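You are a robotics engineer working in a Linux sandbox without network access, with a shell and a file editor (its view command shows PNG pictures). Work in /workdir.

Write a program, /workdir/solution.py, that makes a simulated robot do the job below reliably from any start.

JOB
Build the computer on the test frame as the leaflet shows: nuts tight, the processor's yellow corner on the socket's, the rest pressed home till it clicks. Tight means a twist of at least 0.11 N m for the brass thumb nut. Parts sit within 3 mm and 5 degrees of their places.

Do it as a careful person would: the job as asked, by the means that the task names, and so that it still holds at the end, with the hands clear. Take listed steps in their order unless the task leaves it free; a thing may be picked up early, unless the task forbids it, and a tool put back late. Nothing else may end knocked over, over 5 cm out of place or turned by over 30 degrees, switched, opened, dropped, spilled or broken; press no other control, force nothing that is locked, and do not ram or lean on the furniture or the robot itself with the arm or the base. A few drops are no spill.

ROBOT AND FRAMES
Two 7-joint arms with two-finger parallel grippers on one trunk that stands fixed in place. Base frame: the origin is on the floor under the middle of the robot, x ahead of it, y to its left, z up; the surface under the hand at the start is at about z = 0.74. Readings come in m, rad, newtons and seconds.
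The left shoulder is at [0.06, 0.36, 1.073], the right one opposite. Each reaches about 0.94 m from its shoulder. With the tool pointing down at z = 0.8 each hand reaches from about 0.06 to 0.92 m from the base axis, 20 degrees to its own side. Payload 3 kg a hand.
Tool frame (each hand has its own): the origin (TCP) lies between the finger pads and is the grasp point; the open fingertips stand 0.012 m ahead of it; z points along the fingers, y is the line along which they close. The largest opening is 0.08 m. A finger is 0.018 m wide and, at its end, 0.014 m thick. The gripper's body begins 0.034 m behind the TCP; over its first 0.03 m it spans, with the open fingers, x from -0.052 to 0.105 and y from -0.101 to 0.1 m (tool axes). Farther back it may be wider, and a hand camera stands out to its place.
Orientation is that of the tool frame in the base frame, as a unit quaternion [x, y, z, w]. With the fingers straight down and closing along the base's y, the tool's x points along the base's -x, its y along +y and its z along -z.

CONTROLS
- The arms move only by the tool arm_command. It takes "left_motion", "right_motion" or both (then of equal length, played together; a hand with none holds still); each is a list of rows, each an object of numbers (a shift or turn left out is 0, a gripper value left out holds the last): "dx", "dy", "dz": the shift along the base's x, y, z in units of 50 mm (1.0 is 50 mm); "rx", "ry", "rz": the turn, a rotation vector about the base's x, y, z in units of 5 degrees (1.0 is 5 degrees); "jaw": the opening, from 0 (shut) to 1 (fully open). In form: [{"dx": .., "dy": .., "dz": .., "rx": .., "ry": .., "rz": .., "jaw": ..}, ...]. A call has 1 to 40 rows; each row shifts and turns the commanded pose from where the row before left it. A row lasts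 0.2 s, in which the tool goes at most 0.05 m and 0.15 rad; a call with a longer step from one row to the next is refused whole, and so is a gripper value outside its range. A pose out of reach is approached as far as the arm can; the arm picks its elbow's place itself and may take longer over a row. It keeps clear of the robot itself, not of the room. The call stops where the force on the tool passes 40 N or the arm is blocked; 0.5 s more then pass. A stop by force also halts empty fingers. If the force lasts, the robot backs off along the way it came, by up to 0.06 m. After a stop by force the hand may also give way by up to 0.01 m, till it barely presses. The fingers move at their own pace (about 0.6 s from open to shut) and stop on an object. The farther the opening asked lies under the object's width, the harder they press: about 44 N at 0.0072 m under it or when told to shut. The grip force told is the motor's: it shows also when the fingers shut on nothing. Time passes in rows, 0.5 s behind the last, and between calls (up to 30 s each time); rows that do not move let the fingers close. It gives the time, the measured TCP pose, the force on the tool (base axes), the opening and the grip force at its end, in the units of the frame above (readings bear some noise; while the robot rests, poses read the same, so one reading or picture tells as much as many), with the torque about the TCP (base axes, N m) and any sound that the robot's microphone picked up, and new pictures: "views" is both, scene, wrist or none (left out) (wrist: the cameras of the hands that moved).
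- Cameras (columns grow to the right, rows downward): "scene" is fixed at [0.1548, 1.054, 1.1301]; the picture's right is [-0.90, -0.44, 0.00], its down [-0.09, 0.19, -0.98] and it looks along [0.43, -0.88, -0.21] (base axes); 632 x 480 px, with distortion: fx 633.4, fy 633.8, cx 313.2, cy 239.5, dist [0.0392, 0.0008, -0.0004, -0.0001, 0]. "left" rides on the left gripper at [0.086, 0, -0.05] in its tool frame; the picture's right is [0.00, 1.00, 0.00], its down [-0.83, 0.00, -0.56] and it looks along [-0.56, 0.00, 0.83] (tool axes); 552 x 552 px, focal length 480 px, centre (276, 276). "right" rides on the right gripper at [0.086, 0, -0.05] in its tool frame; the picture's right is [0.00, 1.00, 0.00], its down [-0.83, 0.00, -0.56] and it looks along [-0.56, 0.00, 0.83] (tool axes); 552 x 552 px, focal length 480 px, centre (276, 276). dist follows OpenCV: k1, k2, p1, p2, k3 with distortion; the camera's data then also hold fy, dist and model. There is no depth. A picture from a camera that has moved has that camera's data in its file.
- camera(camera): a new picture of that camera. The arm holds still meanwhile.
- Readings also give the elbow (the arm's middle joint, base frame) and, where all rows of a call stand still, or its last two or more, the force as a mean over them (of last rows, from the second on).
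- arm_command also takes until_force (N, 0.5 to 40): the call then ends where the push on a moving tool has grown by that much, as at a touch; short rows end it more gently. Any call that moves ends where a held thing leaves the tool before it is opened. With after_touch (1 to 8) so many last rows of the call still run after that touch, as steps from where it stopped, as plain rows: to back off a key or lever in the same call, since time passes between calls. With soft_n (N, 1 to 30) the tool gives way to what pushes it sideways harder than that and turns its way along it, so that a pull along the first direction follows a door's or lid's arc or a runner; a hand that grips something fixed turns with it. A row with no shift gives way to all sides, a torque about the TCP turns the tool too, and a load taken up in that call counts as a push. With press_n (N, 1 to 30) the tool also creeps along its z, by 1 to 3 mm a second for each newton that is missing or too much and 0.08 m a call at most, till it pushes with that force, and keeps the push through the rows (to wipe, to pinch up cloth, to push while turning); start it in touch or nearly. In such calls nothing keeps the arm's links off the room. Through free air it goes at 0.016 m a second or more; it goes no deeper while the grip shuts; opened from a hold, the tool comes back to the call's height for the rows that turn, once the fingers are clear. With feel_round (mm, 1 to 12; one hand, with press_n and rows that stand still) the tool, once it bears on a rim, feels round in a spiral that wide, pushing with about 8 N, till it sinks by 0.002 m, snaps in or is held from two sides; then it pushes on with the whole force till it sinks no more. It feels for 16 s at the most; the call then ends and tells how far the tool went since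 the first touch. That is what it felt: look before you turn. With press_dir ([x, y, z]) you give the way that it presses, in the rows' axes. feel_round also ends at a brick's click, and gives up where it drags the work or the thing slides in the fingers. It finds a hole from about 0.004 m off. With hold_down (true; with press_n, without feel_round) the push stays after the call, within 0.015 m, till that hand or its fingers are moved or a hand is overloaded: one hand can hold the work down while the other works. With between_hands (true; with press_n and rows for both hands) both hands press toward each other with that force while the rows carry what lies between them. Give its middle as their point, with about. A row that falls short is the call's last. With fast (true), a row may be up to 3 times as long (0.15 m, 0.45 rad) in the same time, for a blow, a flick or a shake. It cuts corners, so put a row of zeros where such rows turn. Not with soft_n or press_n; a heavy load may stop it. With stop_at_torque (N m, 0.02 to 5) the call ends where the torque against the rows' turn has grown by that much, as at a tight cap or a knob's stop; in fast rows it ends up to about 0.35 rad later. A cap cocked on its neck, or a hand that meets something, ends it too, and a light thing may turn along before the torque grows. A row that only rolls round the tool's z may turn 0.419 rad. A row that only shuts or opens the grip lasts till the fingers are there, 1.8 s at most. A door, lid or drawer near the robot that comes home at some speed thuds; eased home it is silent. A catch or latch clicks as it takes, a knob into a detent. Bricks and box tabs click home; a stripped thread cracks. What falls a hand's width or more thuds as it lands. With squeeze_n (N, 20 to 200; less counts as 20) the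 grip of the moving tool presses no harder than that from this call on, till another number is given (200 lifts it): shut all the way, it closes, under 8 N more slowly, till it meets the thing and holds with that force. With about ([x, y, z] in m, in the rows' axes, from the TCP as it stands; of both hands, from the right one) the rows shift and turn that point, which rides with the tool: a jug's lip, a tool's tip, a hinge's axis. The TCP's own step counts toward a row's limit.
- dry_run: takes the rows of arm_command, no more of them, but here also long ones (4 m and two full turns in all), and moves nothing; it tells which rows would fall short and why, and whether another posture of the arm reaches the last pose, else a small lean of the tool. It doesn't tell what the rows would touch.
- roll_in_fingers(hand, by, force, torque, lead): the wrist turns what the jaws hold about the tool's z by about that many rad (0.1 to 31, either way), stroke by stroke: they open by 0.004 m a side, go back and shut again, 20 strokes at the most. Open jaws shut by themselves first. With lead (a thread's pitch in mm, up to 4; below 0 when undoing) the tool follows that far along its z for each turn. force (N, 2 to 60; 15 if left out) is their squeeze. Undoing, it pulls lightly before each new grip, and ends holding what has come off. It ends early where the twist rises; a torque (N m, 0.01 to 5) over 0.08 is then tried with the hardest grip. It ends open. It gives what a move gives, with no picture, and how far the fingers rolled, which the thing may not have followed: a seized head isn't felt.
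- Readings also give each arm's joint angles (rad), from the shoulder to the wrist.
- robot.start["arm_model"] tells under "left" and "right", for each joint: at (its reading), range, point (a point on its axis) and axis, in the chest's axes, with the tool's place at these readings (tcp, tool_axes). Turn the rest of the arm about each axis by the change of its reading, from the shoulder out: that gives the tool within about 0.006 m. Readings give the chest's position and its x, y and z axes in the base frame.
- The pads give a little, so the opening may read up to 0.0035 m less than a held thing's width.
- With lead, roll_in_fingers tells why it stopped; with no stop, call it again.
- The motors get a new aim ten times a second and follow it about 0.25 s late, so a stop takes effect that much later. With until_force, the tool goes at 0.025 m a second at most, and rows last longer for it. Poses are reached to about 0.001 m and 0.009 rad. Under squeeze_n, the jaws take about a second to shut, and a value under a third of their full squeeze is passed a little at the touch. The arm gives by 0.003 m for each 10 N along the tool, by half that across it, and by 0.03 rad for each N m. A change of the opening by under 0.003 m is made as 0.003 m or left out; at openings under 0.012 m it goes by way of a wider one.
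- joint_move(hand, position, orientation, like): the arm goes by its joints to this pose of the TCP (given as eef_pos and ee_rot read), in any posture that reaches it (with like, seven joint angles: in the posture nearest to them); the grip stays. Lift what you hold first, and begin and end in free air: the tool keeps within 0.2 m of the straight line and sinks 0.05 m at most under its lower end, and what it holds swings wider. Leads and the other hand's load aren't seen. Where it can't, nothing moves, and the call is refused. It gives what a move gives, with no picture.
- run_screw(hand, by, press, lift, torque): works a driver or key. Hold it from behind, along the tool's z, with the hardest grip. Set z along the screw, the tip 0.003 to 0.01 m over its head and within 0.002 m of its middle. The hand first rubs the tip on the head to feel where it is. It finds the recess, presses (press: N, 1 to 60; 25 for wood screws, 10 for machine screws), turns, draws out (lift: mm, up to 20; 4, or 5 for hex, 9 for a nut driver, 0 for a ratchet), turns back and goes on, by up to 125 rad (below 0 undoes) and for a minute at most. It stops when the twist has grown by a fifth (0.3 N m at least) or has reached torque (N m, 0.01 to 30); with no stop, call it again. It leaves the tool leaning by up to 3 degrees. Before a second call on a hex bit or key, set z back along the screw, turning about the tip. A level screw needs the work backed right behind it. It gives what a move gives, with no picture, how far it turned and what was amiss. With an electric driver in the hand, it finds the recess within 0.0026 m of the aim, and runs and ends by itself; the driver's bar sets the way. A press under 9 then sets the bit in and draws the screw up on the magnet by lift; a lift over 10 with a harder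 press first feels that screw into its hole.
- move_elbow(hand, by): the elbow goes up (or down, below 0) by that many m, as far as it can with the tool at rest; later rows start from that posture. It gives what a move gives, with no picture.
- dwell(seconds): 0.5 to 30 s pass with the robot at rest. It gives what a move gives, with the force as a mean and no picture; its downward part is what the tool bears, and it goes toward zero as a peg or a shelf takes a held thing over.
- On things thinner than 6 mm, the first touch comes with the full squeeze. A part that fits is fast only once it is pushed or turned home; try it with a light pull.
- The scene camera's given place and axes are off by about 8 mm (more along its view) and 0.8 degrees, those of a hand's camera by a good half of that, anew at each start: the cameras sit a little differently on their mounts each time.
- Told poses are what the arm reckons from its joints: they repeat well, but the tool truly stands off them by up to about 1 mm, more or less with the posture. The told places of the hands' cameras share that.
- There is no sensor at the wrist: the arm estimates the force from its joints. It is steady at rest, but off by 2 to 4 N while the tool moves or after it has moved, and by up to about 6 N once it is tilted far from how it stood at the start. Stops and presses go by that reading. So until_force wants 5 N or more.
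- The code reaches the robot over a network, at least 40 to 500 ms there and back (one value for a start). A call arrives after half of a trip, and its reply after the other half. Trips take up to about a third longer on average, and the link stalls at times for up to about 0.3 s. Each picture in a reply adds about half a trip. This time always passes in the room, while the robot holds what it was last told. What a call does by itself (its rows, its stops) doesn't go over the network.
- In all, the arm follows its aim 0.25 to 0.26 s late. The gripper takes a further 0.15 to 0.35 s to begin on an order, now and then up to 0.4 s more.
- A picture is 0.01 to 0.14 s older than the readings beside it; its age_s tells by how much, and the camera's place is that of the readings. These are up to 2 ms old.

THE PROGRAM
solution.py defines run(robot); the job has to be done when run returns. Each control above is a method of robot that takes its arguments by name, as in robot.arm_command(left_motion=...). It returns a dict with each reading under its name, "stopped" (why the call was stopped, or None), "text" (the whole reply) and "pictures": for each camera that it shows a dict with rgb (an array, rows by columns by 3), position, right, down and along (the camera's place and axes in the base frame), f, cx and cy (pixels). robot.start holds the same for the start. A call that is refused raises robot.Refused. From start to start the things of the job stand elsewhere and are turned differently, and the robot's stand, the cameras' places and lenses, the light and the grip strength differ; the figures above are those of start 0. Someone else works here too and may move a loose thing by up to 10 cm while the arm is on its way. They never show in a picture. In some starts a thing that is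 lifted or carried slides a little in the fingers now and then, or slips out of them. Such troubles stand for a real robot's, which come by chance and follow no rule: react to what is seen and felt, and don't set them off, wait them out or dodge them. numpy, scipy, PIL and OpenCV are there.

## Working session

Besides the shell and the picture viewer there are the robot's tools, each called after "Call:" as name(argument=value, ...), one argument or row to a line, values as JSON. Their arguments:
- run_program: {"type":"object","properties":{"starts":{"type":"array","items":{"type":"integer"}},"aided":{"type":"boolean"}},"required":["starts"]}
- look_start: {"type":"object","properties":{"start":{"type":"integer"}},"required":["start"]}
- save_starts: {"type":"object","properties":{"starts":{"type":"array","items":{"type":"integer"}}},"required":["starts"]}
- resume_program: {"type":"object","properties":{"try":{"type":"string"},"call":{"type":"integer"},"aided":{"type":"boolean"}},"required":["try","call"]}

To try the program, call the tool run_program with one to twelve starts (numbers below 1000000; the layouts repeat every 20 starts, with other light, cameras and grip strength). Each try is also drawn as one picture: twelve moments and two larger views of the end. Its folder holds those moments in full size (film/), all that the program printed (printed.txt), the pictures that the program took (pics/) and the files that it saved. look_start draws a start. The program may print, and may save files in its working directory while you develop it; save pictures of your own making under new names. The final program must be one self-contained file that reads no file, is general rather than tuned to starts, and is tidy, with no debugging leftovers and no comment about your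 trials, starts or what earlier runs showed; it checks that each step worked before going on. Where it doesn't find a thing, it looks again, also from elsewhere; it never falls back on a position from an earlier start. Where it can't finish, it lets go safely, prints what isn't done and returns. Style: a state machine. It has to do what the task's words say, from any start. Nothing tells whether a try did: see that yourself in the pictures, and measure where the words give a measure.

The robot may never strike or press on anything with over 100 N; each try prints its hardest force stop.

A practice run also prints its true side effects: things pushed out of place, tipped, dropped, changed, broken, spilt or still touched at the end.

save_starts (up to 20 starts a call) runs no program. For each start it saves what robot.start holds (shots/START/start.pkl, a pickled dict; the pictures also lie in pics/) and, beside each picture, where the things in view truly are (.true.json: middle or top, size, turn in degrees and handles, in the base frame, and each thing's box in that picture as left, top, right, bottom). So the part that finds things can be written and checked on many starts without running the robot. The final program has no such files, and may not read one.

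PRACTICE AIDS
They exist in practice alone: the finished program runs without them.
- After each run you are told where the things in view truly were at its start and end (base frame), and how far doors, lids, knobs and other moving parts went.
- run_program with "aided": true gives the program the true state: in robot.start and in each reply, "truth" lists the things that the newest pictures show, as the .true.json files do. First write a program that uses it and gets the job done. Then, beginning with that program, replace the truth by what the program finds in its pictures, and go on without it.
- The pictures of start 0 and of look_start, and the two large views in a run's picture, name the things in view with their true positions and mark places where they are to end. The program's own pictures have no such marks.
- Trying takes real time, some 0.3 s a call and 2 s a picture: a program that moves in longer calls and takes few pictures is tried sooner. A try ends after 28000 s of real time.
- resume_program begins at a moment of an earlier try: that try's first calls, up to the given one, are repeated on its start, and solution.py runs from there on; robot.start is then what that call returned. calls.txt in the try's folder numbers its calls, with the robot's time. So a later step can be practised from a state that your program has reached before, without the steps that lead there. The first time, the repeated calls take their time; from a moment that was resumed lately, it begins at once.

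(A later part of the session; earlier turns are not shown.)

```bash
cd /workdir; ls; wc -l src/*.py; cat src/40_motion.py
```

```text
P.pkl
__pycache__
ba0.py
data.py
dev.py
devlib.py
drops.pkl
e.py
e1.py
e2.py
ed.py
ex.py
far.png
far.txt
fb.py
fc.py
fc2.py
fd.py
fg.py
fitcard.py
fitdims.py
fp.py
fp2.py
fp3.py
ft.py
g.txt
held.pkl
ik.py
last.sh
lg.sh
live.py
m.png
m.txt
mkdrop.py
mkheld.py
near.png
near.txt
old
ortho.py
pics
runs
shots
solution.py
src
src_029
src_030
src_034
start0
stub_drop.py
stub_full.py
stub_nonut.py
t.py
t1.py
t2.py
t3.py
t4.py
t5.py
td.py
tex.py
theld.py
tmp
tools.py
tr.sh
truth.py
ttd.py
v.png
  232 src/10_geometry.py
  198 src/20_shapes.py
  110 src/25_parts.py
  307 src/30_vision.py
  143 src/35_detect.py
  157 src/40_motion.py
  223 src/50_bench.py
  483 src/60_job.py
 1853 total


# ---------------------------------------------------------------- arms

FULL_OPENING = 0.08
WRIST_TRAVEL = 152.0
ARM_LENGTH, WRIST_OFFSET, HAND_LENGTH = 0.712, 0.088, 0.2104
FOLDED, CRAMPED = 0.26, 0.31    # from shoulder to wrist: the least, and where the elbow has to swing in


class Arm:
    """One arm, moved to absolute poses, with what it holds."""

    def __init__(self, robot, side):
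        self.robot, self.side = robot, side
        self.sign = 1 if side == "left" else -1
        self.shoulder = np.array(robot.start["arm_model"][side]["point"][0]) + robot.start["chest position"]
        self.clicked = self.calibrated = False
        self.load = self.hold = self.grip = self.likeness = None
        self.note(robot.start)
        self.aim, self.mount = self.pose, Mount(self.picture, self.pose)

    def note(self, reply):
        side = self.side
        self.pose = pose(reply[side + "_eef_pos"], Rotation.from_quat(reply[side + "_ee_rot"]).as_matrix())
        self.force, self.opening = np.array(reply[side + "_force"]), reply[side + "_grip_width"]
        self.joints, self.elbow = np.array(reply[side + "_joint angles"]), np.array(reply[side + "_elbow"])
        self.text, self.stopped, self.picture = reply["text"], reply["stopped"], reply["pictures"].get(side)
        for sound in re.findall(r"snap|pop", " ".join(re.findall(r"heard:.*", self.text))):
            self.clicked = sound == "snap"
        if self.load:
            self.load.pose = self.pose @ self.grip

    def azimuth(self, tool):
        return heading(tool[:3, 3] - self.shoulder)

    def wrist(self, tool):
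        """The yaw of a tool pose, counted from the middle of the wrist's travel."""
        return wrap(tool_yaw(tool) - self.azimuth(tool) + 45 * self.sign)

    def stretch(self, tool):
        """The share of the arm's length that a tool pose needs."""
        x, y, z = self.span(tool) @ tool[:3, :3]
        return np.hypot(np.hypot(x, y) - WRIST_OFFSET, z) / ARM_LENGTH

    def span(self, tool):
        """The way from the shoulder to the wrist."""
        return tool[:3, 3] - HAND_LENGTH * tool[:3, 2] - self.shoulder

    def cramped(self, tool):
        return np.linalg.norm(self.span(tool)[:2]) < CRAMPED

    def reaches(self, tool):
        rolls = [self.wrist(tool), self.wrist(tool) - 60 * self.sign * self.cramped(tool)]
        return np.linalg.norm(self.span(tool)) >= FOLDED and self.stretch(tool) < 1 and np.abs(rolls).max() < WRIST_TRAVEL

    def unfolded(self, tool):
        """The tool pose, moved out from the shoulder if the arm cannot fold up so far."""
        span = self.span(tool)
        scale = np.sqrt(max(FOLDED ** 2 - span[2] ** 2, 0)) / np.linalg.norm(span[:2])
        return shifted(tool, span * [1, 1, 0] * max(scale - 1, 0))

    def holds(self, width):
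        return -4.5 * MM < self.opening - width < 2 * MM and self.opening > width / 3

    def play(self, path, jaw=None, **options):
        """Runs rows through these poses. False if the call ended early."""
        steps = []
        for start, goal in zip([self.aim] + path, path):
            twist = difference(goal, start)
            count = int(np.linalg.norm(twist[:3]) / 0.049) + 1
            row = dict(zip(("dx", "dy", "dz", "rx", "ry", "rz"), (twist / spread(50, 50, 50, 5, 5, 5) / count).tolist()))
            if jaw is not None:
                row["jaw"] = float(np.clip(jaw / FULL_OPENING, 0, 1))
            steps += [(row, nudged(start, twist * (k + 1) / count)) for k in range(count)]
        for first in range(0, len(steps), 40):
            rows, places = zip(*steps[first:first + 40])
            self.note(self.robot.arm_command(**{self.side + "_motion": list(rows)}, **options))
            self.aim = places[-1]
            if self.stopped or "out of reach" in self.text:
                self.aim = self.pose
                return False
        if "press_n" in options:
            self.aim = self.pose
        elif np.linalg.norm(self.force) < 5 and not options:
            self.aim = shifted(self.aim, (self.pose[:3, 3] - self.aim[:3, 3]) / 2)
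        return True

    def path(self, start, goals, step=0.04):
        """Straight ways through the goals, turning the way round that the wrist allows."""
        way = []
        for goal in goals:
            yaw = self.wrist(goal) - self.wrist(start) + wrap(self.azimuth(goal) - self.azimuth(start))
            rest = Rotation.from_matrix(turn("z", -yaw) @ goal[:3, :3] @ start[:3, :3].T).as_rotvec()
            shift = goal[:3, 3] - start[:3, 3]
            count = int(max(np.linalg.norm(shift) / step, (abs(np.radians(yaw)) + np.linalg.norm(rest)) / 0.14)) + 1
            way += [pose(start[:3, 3] + shift * s, turn("z", yaw * s) @ spin(rest * s) @ start[:3, :3])
                    for s in np.arange(1, count + 1) / count] + [goal]
            start = goal
        return [self.unfolded(place) for place in way]

    def move(self, *goals, step=0.04, **options):
        if not self.play(self.path(self.aim, goals, step), **options):
            raise Trouble(f"the {self.side} hand was stopped on its way")

    def settle(self, goal, points=np.zeros((1, 3)), within=0.7 * MM):
        """Corrects the tool's pose till the points (in its frame) are where the goal has them."""
        goal = self.unfolded(goal)
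        for _ in range(8):
            if np.linalg.norm((apply(goal, points) - apply(self.pose, points))[:, :2], axis=1).max() < within:
                break
            self.move(goal)

    def set_jaws(self, opening):
        self.play([self.aim], jaw=opening)

    def press(self, force, rows=12, **options):
        """Creeps down till the hand bears on something with that force."""
        self.play([self.aim] * rows, press_n=force, press_dir=[0, 0, -1], **options)

    def roll(self, angle, torque):
        """One stroke on a thumb nut: how far the fingers rolled, and whether they met the torque."""
        self.note(self.robot.roll_in_fingers(hand=self.side, by=angle, force=15, torque=torque, lead=THREAD_LEAD))
        self.aim = self.pose
        rolled = re.search(r"fingers rolled: (-?[\d.]+)", self.text)
        return float(rolled[1]) if rolled else 0.0, "rose to the torque" in self.text

    def roll_to(self, goal):
        """Rolls the open hand round its own axis, then makes up the rest of the way."""
        angle = np.radians(self.wrist(self.aim) - self.wrist(goal))
        shares = np.linspace(0, 1, int(abs(angle) / 0.4) + 2)[1:]
        if not self.play([self.aim @ pose(rotation=spin(UP * angle * share)) for share in shares] + [goal, goal]):
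            raise Trouble(f"the {self.side} hand was stopped on its way")

    def untwist(self, roomy):
        """Brings the upper arm back to its plain posture, or without room for that just the elbow back up."""
        if self.cramped(self.pose) or tilt(self.pose) < 130:
            return
        aside = turn("z", heading(self.span(self.pose)))[:, 1]
        if roomy and not -0.3 < self.joints[2] < 0.8:
            like = np.r_[-self.sign * np.radians(self.azimuth(self.pose)) - 0.3, self.joints[1], 0.3, self.joints[3], 0.2, self.joints[5:]]
            quaternion = Rotation.from_matrix(self.aim[:3, :3]).as_quat()
            with suppress(self.robot.Refused):
                self.note(self.robot.joint_move(hand=self.side, position=self.aim[:3, 3].tolist(),
                                                orientation=quaternion.tolist(), like=like.tolist()))
                self.aim = self.pose
        elif abs((self.elbow - self.shoulder) @ aside) > 0.15:
            self.note(self.robot.move_elbow(hand=self.side, by=0.3))

    def look(self):
        self.note(self.robot.arm_command(**{self.side + "_motion": [{}]}, views="wrist"))
        return View(self.picture, self.pose, self.mount, self.opening)

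    def viewpoint(self, target, distance, rotation, above=0.0):
        """The tool pose from which a point shows in the picture's middle, or so many degrees above it."""
        ray = self.mount.told[:3, :3] @ turn("x", above)[:, 2]
        return pose(target - rotation @ (self.mount.told[:3, 3] + distance * ray), rotation)
```

```bash
cd /workdir; cat src/50_bench.py
```

```text
# ---------------------------------------------------------------- the bench

TABLE_HEIGHT = 0.74
TABLE = Shape([box(500, 0, 3000, 3000, -50, 0)])
UNEXPLORED = Shape([box(500, 0, 3000, 3000, -50, 290)])
TRAVEL_GAP = 12 * MM
ELBOW_ROOM = 0.38

Option = namedtuple("Option", "cost arm hold opening place")
NO_OPTION = Option(np.inf, None, None, None, None)
Plan = namedtuple("Plan", "pick meeting seating", defaults=[NO_OPTION] * 2)


def cheapest(options):
    return min(options, key=lambda option: option.cost, default=NO_OPTION)


def feasible(options):
    return sorted((option for option in options if option.cost < np.inf), key=lambda option: option.cost)


def way_out(tool):
    """The steepest direction in which open fingers slide off what they hold."""
    way = UP - tool[2, 1] * tool[:3, 1]
    return way / np.linalg.norm(way)


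def crowding(room):
    """Near zero with room all round, more for each thing that is close, endless at a touch."""
    return (np.exp(-room / (2 * MM)) + 0.05 * np.exp(-room / (10 * MM))).sum() if room.min() > 0 else np.inf


class Bench:
    """What is known to be on the table, and how the hands get about among it."""

    def __init__(self, robot):
        self.arms = [Arm(robot, side) for side in ("left", "right")]
        self.table, self.ground = TABLE_HEIGHT, UNEXPLORED
        self.things = []
        self.chance, self.whim = np.random.default_rng(0), 0.0

    def other(self, arm):
        return self.arms[arm is self.arms[0]]

    def all(self, kind):
        return [thing for thing in self.things if thing.kind is kind]

    def sure(self, kind):
        return [thing for thing in self.all(kind) if thing.score >= SURE]

    def forget(self, thing):
        self.things = [other for other in self.things if other is not thing]

    def without(self, thing, *instead):
        """The bench as it would be with a thing gone or replaced."""
        bench = copy(self)
        bench.things = [other for other in self.things if other is not thing] + list(instead)
        return bench

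    def around(self, arm, *without):
        """Everything but this arm's hand, its load and the things named."""
        other = self.other(arm)
        return [Body(hand_shape(other.opening), other.pose)] + [thing for thing in self.things if thing not in (arm.load, *without)]

    def fixed(self, *without):
        """The table and what is on it, but for the things named."""
        return [Body(self.ground, pose(UP * self.table))] + [thing for thing in self.things if thing not in without]

    def room(self, arm, tool, opening=None):
        """The least gap round the hand and its load at a tool pose."""
        moving = [(hand_shape(max(arm.opening, opening or 0)).solids, tool)]
        if arm.load:
            moving.append((arm.load.shape.solids, tool @ arm.grip))
        bodies = self.around(arm)[:1] + self.fixed(arm.load)
        return min(gaps(*solids, body).min() for body in bodies for solids in moving)

    # ------------------------------------------------------------ choosing holds

    def option(self, arm, hold, place, part, giver=()):
        """The best opening for the fingers round the part if it stands at place, and how awkward that is."""
        tool = place @ hold.pose
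        if tool[2, 2] > -0.7 or not arm.reaches(tool):
            return NO_OPTION
        widest = hand_shape(FULL_OPENING).solids
        bodies = [body for body in [*self.fixed(part), *giver] if gaps(widest, tool, body, UP * 0.06).min() < 0.04]
        cost = hold.cost + 0.1 * (arm.wrist(tool) / WRIST_TRAVEL) ** 4 + 0.3 * arm.stretch(tool) ** 12
        across, unseen = -arm.sign * tool[1, 3] - 0.15, apply(inverse(hold.pose), part.shape.points)[:, 0].max() - 0.07
        cost += 0.2 * arm.cramped(tool) + 3 * max(across, 0) + 10 * max(unseen, 0) + self.whim * self.chance.random()
        options = []
        for margin in np.array([6, 4, 2.5, 1.6]) * MM:
            opening = min(hold.width + 2 * margin, FULL_OPENING)
            room = [gaps(hand_shape(opening).solids, tool, body, way_out(tool) * 0.06) for body in bodies]
            options.append(Option(cost + crowding(np.concatenate(room + [[margin, margin]])), arm, hold, opening, place))
        return cheapest(options)

    def seating(self, held, part, seat):
        """The best of the part's like turns on its seat, sooner the one that it has."""
        options = []
        for k in range(part.kind.turns):
            option = self.option(held.arm, held.hold, seat @ offset(yaw=360 * k / part.kind.turns), part)
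            if option.cost < np.inf:
                options.append(option._replace(cost=option.cost + abs(difference(option.place, held.place)[5]) / 15))
        return cheapest(options)

    def direct(self, pick, part, seat):
        return Plan(pick, seating=self.seating(pick, part, seat))

    def relayed(self, pick, part, seat):
        """The plan in which the part, held from its side, is shown upright to the other hand."""
        giver, taker, options = pick.arm, self.other(pick.arm), []
        if abs(pick.hold.pose[2, 2]) > 0.4:
            return Plan(pick)
        rotation = turn("z", -90 * giver.sign - heading(pick.hold.pose[:3, 2]))
        for shift in product((-0.04, -0.1), (0.0, 0.08, 0.16, -0.08), (0.2, 0.25)):
            place = pose(seat[:3, 3] * [1, 1, 0] + UP * self.table + shift, rotation)
            hand = Body(hand_shape(pick.hold.width), place @ pick.hold.pose)
            bodies = self.fixed(part)
            if giver.stretch(hand.pose) < 0.95 and all(gaps(hand.shape.solids, hand.pose, b).min() > 0.025 for b in bodies):
                options += [self.option(taker, hold, place, part, [hand]) for hold in part.kind.holds]
            if cheapest(options).cost < 1:
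                break
        for meeting in feasible(options)[:8]:
            seating = self.seating(meeting, part, seat)
            if seating.cost < np.inf:
                return Plan(pick, meeting, seating._replace(cost=meeting.cost + seating.cost))
        return Plan(pick)

    def picks(self, part):
        return feasible([self.option(arm, hold, part.pose, part) for arm in self.arms for hold in part.kind.holds])

    def plan(self, part, seat):
        """How best to pick the part up and, if it can be done from that hold, to get it onto its seat."""
        picks = self.picks(part)
        for planner in (self.direct, self.relayed):
            best, least = None, np.inf
            for pick in picks:
                plan = planner(pick, part, seat) if pick.cost < least else Plan(pick)
                if pick.cost + plan.seating.cost < least:
                    best, least = plan, pick.cost + plan.seating.cost
            if best:
                return best
        return Plan(cheapest(picks))

    def blocker(self, part, seat, plan):
        """A loose part that can be taken out of the way, and without which there would be a better plan."""
        for thing in sorted(self.things, key=lambda thing: apart(thing.pose, part.pose)):
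            if thing.kind in PARTS and thing is not part and gaps(part.shape.solids, part.pose, thing).min() < 0.04 and self.picks(thing):
                if not plan.pick.arm or self.without(thing).plan(part, seat).seating.arm:
                    return thing
        return None

    def free_place(self, arm, part, seat):
        """A roomy place in a tray for the held part to lie as it did: if may be, one from which it can get to the seat."""
        options, bodies = [], self.fixed(part)
        for tray, yaw in product(self.all(BOARD_TRAY) + self.all(PARTS_TRAY), (0, 90)):
            rest = resting(part.shape, turn("z", yaw) @ part.pose[:3, :3])
            for x, y in product(np.arange(-90, 91, 30), np.arange(-110, 111, 27.5)):
                place = shifted(rest, (tray.pose @ offset(x, y))[:3, 3])
                room = [gaps(part.shape.solids, raised(place, 2 * MM), body, UP * 0.1) for body in bodies]
                cost = crowding(np.concatenate(room) / 5) + max(either.stretch(place @ arm.hold.pose) for either in self.arms) ** 8
                if cost < np.inf:
                    option = self.option(arm, arm.hold, place, part)
                    options.append(option._replace(cost=option.cost + cost + yaw / 900))
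        for option in feasible(options)[:30] * (seat is not None):
            laid = Thing(part.kind, option.place)
            if self.without(part, laid).plan(laid, seat).seating.arm:
                return option
        return cheapest(options)

    # ------------------------------------------------------------ getting about

    def carry(self, arm, goal, opening=None):
        """Takes the hand, with what it holds, up, across and down to the goal, as low as is safe."""
        start = arm.aim
        low, high = sorted((start[2, 3], goal[2, 3]))
        for height, detour in product([*high + np.arange(0, 0.36, 0.01), *np.arange(high, low, -0.03)[1:], low], (0.0, 0.12)):
            up, over = raised(start, max(height - start[2, 3], 0)), raised(goal, height - goal[2, 3])
            across = [shifted(up, [-detour, 0, 0]), shifted(over, [-detour, 0, 0])] * (detour > 0) + [over]
            if all(arm.stretch(p) < 1 and self.room(arm, p, opening) > TRAVEL_GAP for p in [up] + arm.path(up, across)):
                if opening is not None and height > start[2, 3]:
                    arm.move(up)
                    up = arm.aim
                arm.move(up, *across, goal, jaw=opening)
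                return arm.untwist(not arm.load and self.room(arm, goal) > 0.07)
        raise Trouble(f"there is no free way for the {arm.side} hand")

    def above(self, arm, tool, opening=None):
        """The tool pose, or the nearest above it with room all round."""
        for height in np.arange(0, 0.2, 0.005):
            if self.room(arm, raised(tool, height), opening) > TRAVEL_GAP:
                return raised(tool, height)
        raise Trouble(f"there is no room for the {arm.side} hand")

    def park(self, arm, beside):
        """Takes the hand off to its own side of a place, unless it is there."""
        if (arm.pose[1, 3] - beside[1]) * arm.sign < ELBOW_ROOM:
            spot = [np.clip(beside[0], 0.42, 0.5), beside[1] + (ELBOW_ROOM + 0.04) * arm.sign, self.table + 0.24]
            self.carry(arm, self.above(arm, pose(spot, facing(0))))

    def make_way(self, arm, target):
        """Gets the other hand, if it is empty, out of this one's way to the target."""
        if not self.other(arm).load:
            self.park(self.other(arm), target)

    def travel(self, arm, tool, opening=None):
        """Takes the hand to the tool pose, or as near above it as there is room; close to the shoulder, from farther out."""
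        self.make_way(arm, tool[:3, 3])
        if arm.cramped(tool) and not arm.load and (arm.joints[2] < -0.3 or not arm.cramped(arm.pose) and apart(tool, arm.pose) > 0.15):
            porch = np.r_[arm.shoulder[:2], self.table + 0.22] + turn("z", arm.azimuth(tool))[:, 0] * (CRAMPED + 0.07)
            self.carry(arm, self.above(arm, pose(porch, facing(tool_yaw(tool))), opening), opening)
        self.carry(arm, self.above(arm, tool, opening), opening)

    def vantage(self, arm, target, distance, yaw=0.0, lean=34.0):
        """The free pose in easy reach, most like the one asked for, from which the camera looks at the target."""
        self.make_way(arm, target)
        turns = product((0, 30, -30, 60, -60, 90, -90, 135, -135, 180), (0, -12, -24, -36, -48), (1, 0.85, 1.2))
        for swing, tip, scale in sorted(turns, key=lambda t: abs(t[0]) / 60 - t[1] / 12 + 8 * abs(t[2] - 1)):
            tool = arm.viewpoint(target, distance * scale, facing(yaw + swing, lean + tip))
            if arm.reaches(tool) and 0.31 < arm.stretch(tool) < 0.97 and self.room(arm, tool, FULL_OPENING) > 2 * TRAVEL_GAP:
                return tool
        return None
```

```bash
cd /workdir; cat src/60_job.py
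```

```text
# ---------------------------------------------------------------- the job

ATTEMPTS = 6
SURVEY_SPOTS = [(0.48, 0.25), (0.48, -0.05), (0.48, -0.38), (0.72, 0.0), (0.7, 0.3), (0.7, -0.35), (0.4, 0.55), (0.4, -0.62)]
CALIBRATION_VIEWS = [(0.0, 0, 30, 0.28), (0.06, 0, 0, 0.25), (-0.06, 0, 0, 0.25), (0.0, 60, 10, 0.22),
                     (0.0, 0, 0, 0.17), (0.0, -55, 10, 0.22), (0.0, -110, 15, 0.25)]
RUN_TORQUE, SNUG_TORQUE = 0.14, 0.2
PUSH_LIMIT = 34.0


class Job:
    """The state machine: each state is a method that returns the next state."""

    def __init__(self, robot):
        self.robot, self.bench = robot, Bench(robot)
        self.todo = [(kind, seat) for kind in PARTS for seat in kind.seats]
        self.base = self.part = self.arm = self.plan = self.on_base = self.origin = self.last_seen = None
        self.attempts, self.fast, self.base_views = 0, False, []
        self.trouble = self.failed = None

    def run(self):
        state = State.SURVEY
        while state is not State.END:
            try:
                state = getattr(self, state.name.lower())()
            except (Trouble, self.robot.Refused) as trouble:
                self.trouble, self.failed = trouble, state
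                self.attempts += 1
                state = State.END if state is State.FINISH else State.RECOVER if self.attempts <= ATTEMPTS + 2 else State.FINISH
        self.report()

    @property
    def seat(self):
        return self.base.pose @ self.todo[0][1]

    # ------------------------------------------------------------ looking

    def wanted(self, kind):
        """How many loose things of that kind there are."""
        return sum(kind is other for other, _ in self.todo) or int(kind in FURNITURE)

    def take_stock(self, view, arm, kinds):
        """Follows the known things in a picture, and seeks those that are gone and the doubtful ones of these kinds."""
        bench, kinds = self.bench, list(kinds)
        for thing in bench.things:
            others = bench.around(arm, thing)
            if view.sees(thing.points, others).mean() > 0.7 and not follow(thing, view, others):
                kinds.append(thing.kind)
        for kind in dict.fromkeys(kinds):
            others = bench.around(arm, *[thing for thing in bench.things if thing.score < SURE])
            if self.base and kind is self.base.kind:
                for found in likeliest(detect(kind, view, bench.table, others), lambda kind: 1):
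                    self.base.pose, self.base.score = found.pose, found.score
            elif kind in TRAYS or len(bench.sure(kind)) < self.wanted(kind):
                certain = [thing for thing in bench.things if thing is self.base or thing.kind in FURNITURE and kind in PARTS]
                bench.things = likeliest(bench.things + detect(kind, view, bench.table, others), self.wanted, certain)

    def overlook(self, target, distance, kinds, lean=34.0, arm=None):
        """Takes stock of a spot with the hand that is nearer to it."""
        bench = self.bench
        for arm in [arm] if arm else sorted(bench.arms, key=lambda arm: np.linalg.norm(arm.shoulder - target)):
            tool = bench.vantage(arm, target, distance, lean=lean)
            if tool is not None:
                bench.travel(arm, tool, FULL_OPENING)
                return self.take_stock(arm.look(), arm, kinds)

    def find_base(self):
        """Looks for the frame, with all that is on it, till it shows again."""
        for spot in [self.base.pose[:2, 3], *SURVEY_SPOTS]:
            if not self.base.score:
                self.overlook(np.r_[spot, self.bench.table], 0.42, [self.base.kind])
        if not self.base.score:
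            raise Trouble("the test frame is not to be found")

    def calibrate(self, arm):
        """Learns how the hand's camera sits from pictures of the mainboard."""
        bench = self.bench
        board = self.base if self.base.kind is not FRAME else bench.all(BOARD)[0]
        views = []
        for aside, yaw, lean, distance in CALIBRATION_VIEWS:
            tool = bench.vantage(arm, board.pose[:3, 3] + [0, aside, 0], distance, yaw * arm.sign, lean)
            if tool is not None:
                bench.travel(arm, tool, FULL_OPENING)
                views.append(arm.look())
        if not calibrate(board, views):
            board.score = 0.0
            raise Trouble("the mainboard is not where it was")
        arm.calibrated = True
        for leaflet in bench.all(LEAFLET) * (not bench.other(arm).calibrated):
            self.overlook(leaflet.middle, 0.5, [], lean=0, arm=arm)

    def measure_base(self, arm, tool):
        """Measures the frame or board from two sides, with the hand turned as at the tool pose."""
        bench, yaw, self.base_views = self.bench, tool_yaw(tool), []
        bare = self.base.kind is FRAME
        middle = self.base.pose[:3, 3] if bare else (self.base.pose[:3, 3] + self.seat[:3, 3]) / 2
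        for aside in (-0.05, 0.05):
            place = bench.vantage(arm, middle + turn("z", yaw)[:, 1] * aside, 0.27 if bare else 0.22, yaw, lean=12)
            if place is not None:
                bench.travel(arm, place, FULL_OPENING)
                self.base_views.append(arm.look())
        self.locate_base(arm, self.base_views, level(14, 3))

    def examine(self, arm, thing, tool, opening):
        """Measures a thing from above and a little aside, then from where the hand comes down to the tool pose."""
        bench = self.bench
        over = arm.viewpoint(thing.middle, 0.11 + 1.2 * thing.radius, tool[:3, :3], max(20 - 450 * thing.radius, 0))
        bench.make_way(arm, tool[:3, 3])
        others = bench.around(arm, thing)

        def merit(place):
            seen = Sight(place, arm.mount, opening).sees(thing.points, [thing, *others]).mean()
            return arm.reaches(place), seen + 5 * min(bench.room(arm, place, opening), 2 * TRAVEL_GAP)

        bench.travel(arm, max((shifted(over, aside * tool[:3, 1]) for aside in (-0.045, 0.045)), key=merit), opening)
        views = [arm.look()]
        ray = thing.middle - views[0].eye[:3, 3]
        search(thing, views, level(7, 6) + sliding(ray, 4), spread(30, 30, 3, 0.2, 0.2, 30), others)
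        if thing.support < RECOGNISED / 2:
            raise Trouble(f"the {thing.kind.name} is not where it was")
        bench.travel(arm, shifted(tool, way_out(tool) * 0.045), opening)
        views.append(arm.look())
        search(thing, views, sliding(ray, 12), UNTILTED, others)
        search(thing, views, level(5, 0.5), UNTILTED, others)
        tilted = Body(thing.shape, thing.pose)
        adjust([tilted], views, [FREE], others, reaches=(6, 5, 4, 3, 2, 1.5, 1.5))
        if tilted.support > thing.support + 0.05:
            thing.pose, thing.support, thing.weakest = tilted.pose, tilted.support, tilted.weakest
        if thing.weakest < 0.7 * RECOGNISED:
            raise Trouble(f"the {thing.kind.name} is not where it was")
        return views

    def watch_load(self, arm):
        """Takes a picture, and notes it if the held part has slid in the fingers."""
        view, part = arm.look(), arm.load
        if not arm.holds(arm.hold.width):
            raise Trouble(f"the {part.kind.name} has slipped out")
        view.load = slid(Body(arm.likeness, part.pose), view)
        if view.load.support < RECOGNISED / 3:
            raise Trouble(f"the {part.kind.name} lies askew in the fingers")
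        part.pose, arm.grip = view.load.pose, inverse(view.tool) @ view.load.pose
        return view

    def locate_base(self, arm, views, ranges):
        base, others = Body(self.base.shape, self.base.pose), self.bench.around(arm, self.base)
        if not views or search(base, views, ranges, STANDING, others) < RECOGNISED or base.weakest < RECOGNISED / 2:
            self.base.score = 0.0
            raise Trouble("the test frame is not where it was")
        self.base.pose = levelled(base.pose)

    # ------------------------------------------------------------ handling

    def grasp(self, option):
        """Closes the fingers on the part and works out how it sits in them."""
        arm, hold, part = option.arm, option.hold, self.part
        self.examine(arm, part, part.pose @ hold.pose, option.opening)
        tool = part.pose @ hold.pose
        arm.move(shifted(tool, way_out(tool) * 0.035))
        arm.settle(shifted(tool, way_out(tool) * 0.035))
        if arm.play(arm.path(arm.aim, [tool], 0.005), until_force=7):
            arm.settle(tool)
        elif np.linalg.norm(difference(tool, arm.pose)[:3]) > 2 * MM:
            raise Trouble(f"the fingers met something on their way to the {part.kind.name}")
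        arm.set_jaws(0)
        view = arm.look()
        if not arm.holds(hold.width):
            raise Trouble(f"the fingers did not get the {part.kind.name}")
        felt = difference(inverse(view.tool) @ part.pose @ hold.pose, np.eye(4)) * [1, 0, 1, 0, 1, 0]
        seen = Body(part.shape, view.tool @ nudged(np.eye(4), felt) @ inverse(hold.pose))
        adjust([seen], [view], [CLAMPED], axes=view.tool[:3, :3])
        felt += difference(inverse(view.tool) @ seen.pose @ hold.pose, np.eye(4)) * [0, 1, 0, 1, 0, 1]
        arm.load, arm.hold, arm.grip = part, hold, nudged(np.eye(4), felt) @ inverse(hold.pose)
        part.pose = view.tool @ arm.grip
        arm.likeness, self.arm = view.likeness(part), arm

    def release(self, arm, opening, way=None):
        """Opens the fingers and draws them off."""
        arm.load = None
        arm.set_jaws(opening)
        way = way_out(arm.pose) if way is None else way
        arm.move(shifted(arm.aim, way * 0.035), step=0.01)

    def free_arc(self, arm, place, opening):
        """The highest yaw and the width (rad) of the widest arc through which the hand can roll."""
        yaws = arm.azimuth(place) - 45 * arm.sign + np.arange(-WRIST_TRAVEL + 7, WRIST_TRAVEL, 5)
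        bodies = self.bench.fixed(self.part)
        runs, run = [], 0
        for yaw in yaws:
            tool = pose(place[:3, 3], facing(yaw))
            room = [gaps(hand_shape(opening).solids, tool, b).min() - 7 * MM * (b in self.bench.all(LEAFLET)) for b in bodies]
            run = run + 1 if min(room) > 0.5 * MM else 0
            runs.append((min(run - 1, 44) * 5, -abs(arm.wrist(tool) - 110), yaw))
        width, _, yaw = max(runs)
        if width < 20:
            raise Trouble("there is no room to turn the nut")
        return yaw, np.radians(width)

    def onward(self):
        """What is to be done next with the part in the hand."""
        if self.arm is self.plan.seating.arm:
            return State.INSERT
        return State.HAND_OVER if self.plan.meeting.arm else State.SET_ASIDE

    # ------------------------------------------------------------ states

    def survey(self):
        """Finds the frame and the trays from high up, then the leaflet behind them and the parts in the trays."""
        bench = self.bench
        for spot in SURVEY_SPOTS:
            if not all(bench.sure(kind) for kind in (FRAME, *TRAYS)):
                self.overlook(np.r_[spot, bench.table], 0.5, (FRAME, *TRAYS), lean=20)
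        if not bench.all(FRAME):
            raise Trouble("the test frame is not to be found")
        self.base = bench.all(FRAME)[0]
        for aside in (0, 0.15, -0.15):
            if not bench.sure(LEAFLET):
                self.overlook(self.base.pose[:3, 3] + [0.27, aside, 0.13], 0.5, [LEAFLET], lean=0)
        for tray, kinds in ((PARTS_TRAY, PARTS[2:]), (BOARD_TRAY, PARTS[:2])):
            for thing in bench.all(tray):
                thing.score = 0.0
                self.overlook(thing.pose[:3, 3], 0.4, [tray, *kinds])
        bench.ground = TABLE
        return State.CHOOSE

    def choose(self):
        """Ticks off the step that is done and takes up the next."""
        bench = self.bench
        if self.part:
            kind, seat = self.todo.pop(0)
            bench.forget(self.part)
            if kind is BOARD:
                shape, self.base.pose = joined(BOARD.shape, FRAME.shape, inverse(seat)), levelled(self.part.pose)
            else:
                shape = joined(self.base.shape, kind.shape, seat)
            self.base.shape, self.base.kind = shape, replace(BOARD, name="computer", shape=shape, support=0, seats=())
        self.part, self.last_seen, self.failed, self.attempts, bench.whim = None, None, None, 0, 0.0
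        return State.FIND if self.todo else State.FINISH

    def find(self):
        """Looks for the step's part: where it was, round there, then all over the table."""
        bench, kind, self.part = self.bench, self.todo[0][0], None
        self.find_base()
        spots = [thing.middle for thing in sorted(bench.all(kind), key=lambda thing: apart(thing.pose, self.seat))]
        if self.last_seen is not None:
            spots = [self.last_seen + [*shift, 0] for shift in ((0, 0), (0, 0.12), (0, -0.12))] + spots
        spots += [thing.pose[:3, 3] for thing in bench.all(BOARD_TRAY) + bench.all(PARTS_TRAY) + [self.base]]
        for spot in spots + SURVEY_SPOTS:
            target = pose([*spot[:2], bench.table])
            self.overlook(target[:3, 3], 0.32, [kind])
            found = [thing for thing in bench.sure(kind) if apart(thing.pose, target) < 0.17]
            if found:
                self.part = min(found, key=lambda thing: apart(thing.pose, target))
                break
        else:
            self.part = max((thing for thing in bench.all(kind) if thing.score), key=lambda thing: thing.score, default=None)
        if self.part is None:
            raise Trouble(f"the {kind.name} is not to be found")
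        self.last_seen, self.fast = self.part.middle, False
        return State.PICK

    def pick(self):
        bench, part = self.bench, self.part
        if part.kind is NUT and self.arm and apart(part.pose, self.seat) < 3 * MM:
            part.pose = raised(self.seat, 4 * MM)
            return State.SCREW
        self.plan = bench.plan(part, self.seat)
        blocker = None if self.plan.seating.arm else bench.blocker(part, self.seat, self.plan)
        if blocker:
            self.part, self.plan = blocker, Plan(bench.picks(blocker)[0])
        pick, _, seating = self.plan
        if not pick.arm:
            raise Trouble(f"no hand can get at the {part.kind.name}")
        for arm in filter(None, (pick.arm, seating.arm)):
            if not arm.calibrated:
                self.calibrate(arm)
                return State.FIND
        if seating.arm:
            self.on_base = inverse(self.base.pose) @ seating.place
            self.measure_base(seating.arm, seating.place @ seating.hold.pose)
        bench.make_way(pick.arm, self.seat[:3, 3])
        self.grasp(pick)
        self.origin = self.part.pose
        pick.arm.move(raised(pick.arm.aim, 0.02), step=0.005)
        return self.onward()

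    def hand_over(self):
        """Shows a part that lay on its side upright to the other hand, which takes it from above."""
        bench, giver = self.bench, self.arm
        goal = self.plan.meeting.place @ inverse(giver.grip)
        bench.travel(giver, pose(goal[:3, 3], facing(tool_yaw(goal))))
        bench.travel(giver, goal)
        self.watch_load(giver)
        self.grasp(self.plan.meeting)
        self.release(giver, giver.hold.width + 10 * MM, -giver.pose[:3, 2])
        giver.move(shifted(giver.aim, -0.2 * giver.pose[:3, 2]))
        bench.park(giver, self.seat[:3, 3])
        self.origin = None
        return State.INSERT

    def set_aside(self):
        """Lays the held part down: where it came from, or else where both hands can get at it."""
        bench, arm, part = self.bench, self.arm, self.part
        helpless = part.kind not in (BOARD, MEMORY, CARD) and not self.plan.seating.arm
        if helpless or self.origin is None:
            option = bench.free_place(arm, part, self.seat if part.kind is self.todo[0][0] else None)
        else:
            option = bench.option(arm, arm.hold, self.origin, part)
        if option.cost == np.inf:
            raise Trouble(f"there is no place to lay the {part.kind.name} down")
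        goal = raised(option.place @ inverse(arm.grip), 0.015)
        bench.travel(arm, goal)
        arm.move(goal, step=0.005, until_force=7)
        arm.settle(goal)
        arm.press(5)
        self.release(arm, option.opening)
        if part.kind is self.todo[0][0]:
            self.last_seen = part.middle
        self.attempts += 1
        return State.FIND if self.attempts <= ATTEMPTS else State.FINISH

    def insert(self):
        """Lowers the held part into its socket, feeling for it if need be, and lets go."""
        bench, arm, part = self.bench, self.arm, self.part
        kind = part.kind

        def goal(height):
            return raised(self.base.pose @ self.on_base @ inverse(arm.grip), height * MM)

        def height():
            return (part.pose[2, 3] - self.seat[2, 3]) / MM

        bench.travel(arm, goal(kind.rim + 45))
        self.watch_load(arm)
        arm.move(goal(kind.rim + 14), step=0.005, until_force=7)
        near = self.watch_load(arm)
        if kind is not BOARD:
            self.locate_base(arm, self.base_views + [near], level(1, 0.2))
        hover, force = (kind.rim + 8, 16) if kind in SLOTTED else (kind.rim + 5, 8)
        arm.move(goal(hover))
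        arm.settle(goal(hover), apply(arm.grip, part.shape.points[::5]), 0.35 * MM)
        arm.clicked = False
        arm.press(5)
        if kind in SLOTTED and height() < kind.rim + 2:
            arm.press(force)
        if height() > max(kind.rim - 3, 3.2) and not arm.clicked:
            arm.press(force, rows=3, feel_round=min(2 + self.attempts, 4))
        if height() > max(kind.rim - 1.5, 3.2) and not arm.clicked:
            raise Trouble(f"the {kind.name} does not go in")
        self.fast, self.last_seen = arm.clicked, self.seat[:3, 3]
        self.release(arm, self.plan.seating.opening)
        return State.INSPECT

    def inspect(self):
        """Checks by eye that the part is in its socket, and at the end that it is right down."""
        bench, arm, part = self.bench, self.arm, self.part
        kind = part.kind
        swings = (0,) if self.failed is not State.INSPECT else (90, -90, 45, -45)
        tools = [pose(part.middle + UP * 0.015, facing(tool_yaw(arm.pose) + swing)) for swing in swings]
        views = self.examine(arm, part, max(tools, key=lambda tool: min(bench.room(arm, raised(tool, 0.045)), TRAVEL_GAP) * arm.reaches(tool)), FULL_OPENING)
        if kind is not BOARD:
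            self.locate_base(arm, views, level(3, 1))
        error = inverse(self.seat) @ part.pose
        askew = 0 if kind is NUT else abs(wrap(heading(error[:3, 0]), 360 / kind.turns))
        home = self.fast or kind.fixing is State.CHOOSE
        leeway = 2 if kind.fixing is State.PUSH else 1
        if np.linalg.norm(error[:2, 3]) > 2.5 * MM * leeway or askew > 4 or tilt(error) > (2.5 * leeway if home else 6):
            raise Trouble(f"the {kind.name} sits askew")
        if error[2, 3] > (1.4 * leeway if home else kind.rim + 1.5) * MM:
            raise Trouble(f"the {kind.name} sits too high")
        return State.CHOOSE if home else kind.fixing

    def screw(self):
        """Runs the nut down stroke by stroke till the torque rises, then snugs it."""
        arm, opening, rolled = self.arm, 25 * MM, 0.0
        centre, lowest = self.part.pose[:3, 3] + UP * NUT_HOLD, self.seat[2, 3] + NUT_HOLD
        yaw, arc = self.free_arc(arm, raised(self.seat, NUT_HOLD), opening)
        self.bench.travel(arm, pose(centre + UP * 0.03, facing(yaw)), opening)
        arm.settle(pose(centre + UP * 0.03, facing(yaw)))
        arm.move(pose(centre, facing(yaw)), step=0.005, until_force=7)

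        def stroke(angle, torque):
            """The hand gives way as it rolls, which tells where the nut's axis is."""
            arm.roll_to(pose(centre, facing(yaw)))
            before = arm.pose
            angle, tight = arm.roll(min(angle, arc), torque)
            swing = (arm.pose @ inverse(before))[:2]
            if np.trace(swing[:, :2]) < 0:
                axis = np.linalg.solve(np.eye(2) - swing[:, :2], arm.pose[:2, 3] - swing[:, :2] @ before[:2, 3])
                centre[:2] += 0.6 * (axis - centre[:2])
            centre[2] = max(centre[2] - angle / (2 * np.pi) * THREAD_LEAD * MM, lowest)
            return angle, tight

        while not self.fast and rolled < 70:
            angle, tight = stroke(arc, RUN_TORQUE)
            rolled += max(angle, 0.5)
            if tight:
                stroke(1.2, SNUG_TORQUE)
                self.fast = stroke(0.6, RUN_TORQUE)[1]
        self.release(arm, opening)
        if not self.fast:
            raise Trouble("the thumb nut does not get tight")
        self.part.pose = self.seat
        return State.INSPECT

    def push(self):
        """Bears down on the part with shut fingertips, a little more each time, till it clicks."""
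        bench, arm, part = self.bench, self.arm, self.part
        tips = raised(part.pose @ offset(*part.kind.top), 12 * MM)[:3, 3]
        lowest = self.seat[2, 3] + (part.kind.top[2] + 12 - 3) * MM
        tools = [pose(tips, facing(heading(self.base.pose[:3, 0]) + yaw)) for yaw in (0, 90, 180, 270)]

        def awkward(tool):
            room = [gaps(hand_shape(0).solids, raised(tool, -2 * MM), body, UP * 0.04) for body in bench.fixed(part)]
            return crowding(np.concatenate(room)) + abs(arm.wrist(tool) - arm.wrist(arm.pose)) / 900

        tool = min(filter(arm.reaches, tools), key=awkward)
        bench.travel(arm, raised(tool, 0.025), 0.0)
        arm.set_jaws(0)
        arm.move(raised(tool, 3 * MM), step=0.01)
        arm.settle(raised(tool, 3 * MM))
        for _ in range(30):
            going = arm.play([raised(arm.aim, -1.5 * MM)] * 2, views="none")
            if not going or arm.clicked or arm.force[2] > PUSH_LIMIT or arm.pose[2, 3] < lowest:
                break
        part.pose = raised(part.pose, min(arm.pose[2, 3] - tips[2], 0))
        self.fast = arm.clicked
        arm.move(raised(arm.pose, 0.03))
        if not self.fast:
            raise Trouble(f"the {part.kind.name} does not click")
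        return State.INSPECT

    def recover(self):
        """Gets the hands free, sees where things stand and decides where to take the step up again."""
        bench = self.bench
        bench.whim = 0.2 * self.attempts
        for arm in bench.arms:
            if arm.load and not arm.holds(arm.hold.width):
                self.last_seen = arm.load.middle
                bench.forget(arm.load)
                arm.load = None
            if bench.room(arm, arm.pose) < TRAVEL_GAP and tilt(arm.pose) > 130:
                if not arm.load:
                    arm.set_jaws(arm.opening + 8 * MM)
                arm.move(raised(arm.aim, 0.04), step=0.01)
        holder = next((arm for arm in bench.arms if arm.load), None)
        if self.attempts > ATTEMPTS:
            return State.SET_ASIDE if holder and self.failed is not State.SET_ASIDE else State.FINISH
        if self.base is None:
            return State.SURVEY
        if holder:
            if self.attempts % 3 == 0 or not self.base.score:
                return State.SET_ASIDE
            return self.onward()
        if self.failed in (State.INSERT, State.INSPECT):
            self.overlook(self.base.pose[:3, 3], 0.38, [] if self.fast else [self.todo[0][0]])
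        self.find_base()
        if self.fast:
            self.part.pose = self.seat
            return State.INSPECT if self.attempts < 3 else State.CHOOSE
        again = self.failed is State.SCREW or self.failed in (State.PUSH, State.INSPECT) and self.attempts % 2
        return State.INSPECT if again else State.FIND

    def finish(self):
        """Lowers and lets go of anything still held, and takes both hands clear."""
        for arm in self.bench.arms:
            if arm.load:
                arm.play(arm.path(arm.aim, [raised(arm.aim, self.bench.table - arm.aim[2, 3])]), until_force=6)
                self.release(arm, arm.hold.width + 8 * MM)
        for arm in self.bench.arms * (self.base is not None):
            self.bench.park(arm, self.base.pose[:3, 3])
        return State.END

    def report(self):
        if self.todo:
            print(f"Not done: {', '.join(kind.name for kind, _ in self.todo)}. Last trouble: {self.trouble}.")
        else:
            print("The computer is built.")


def run(robot):
    Job(robot).run()
```

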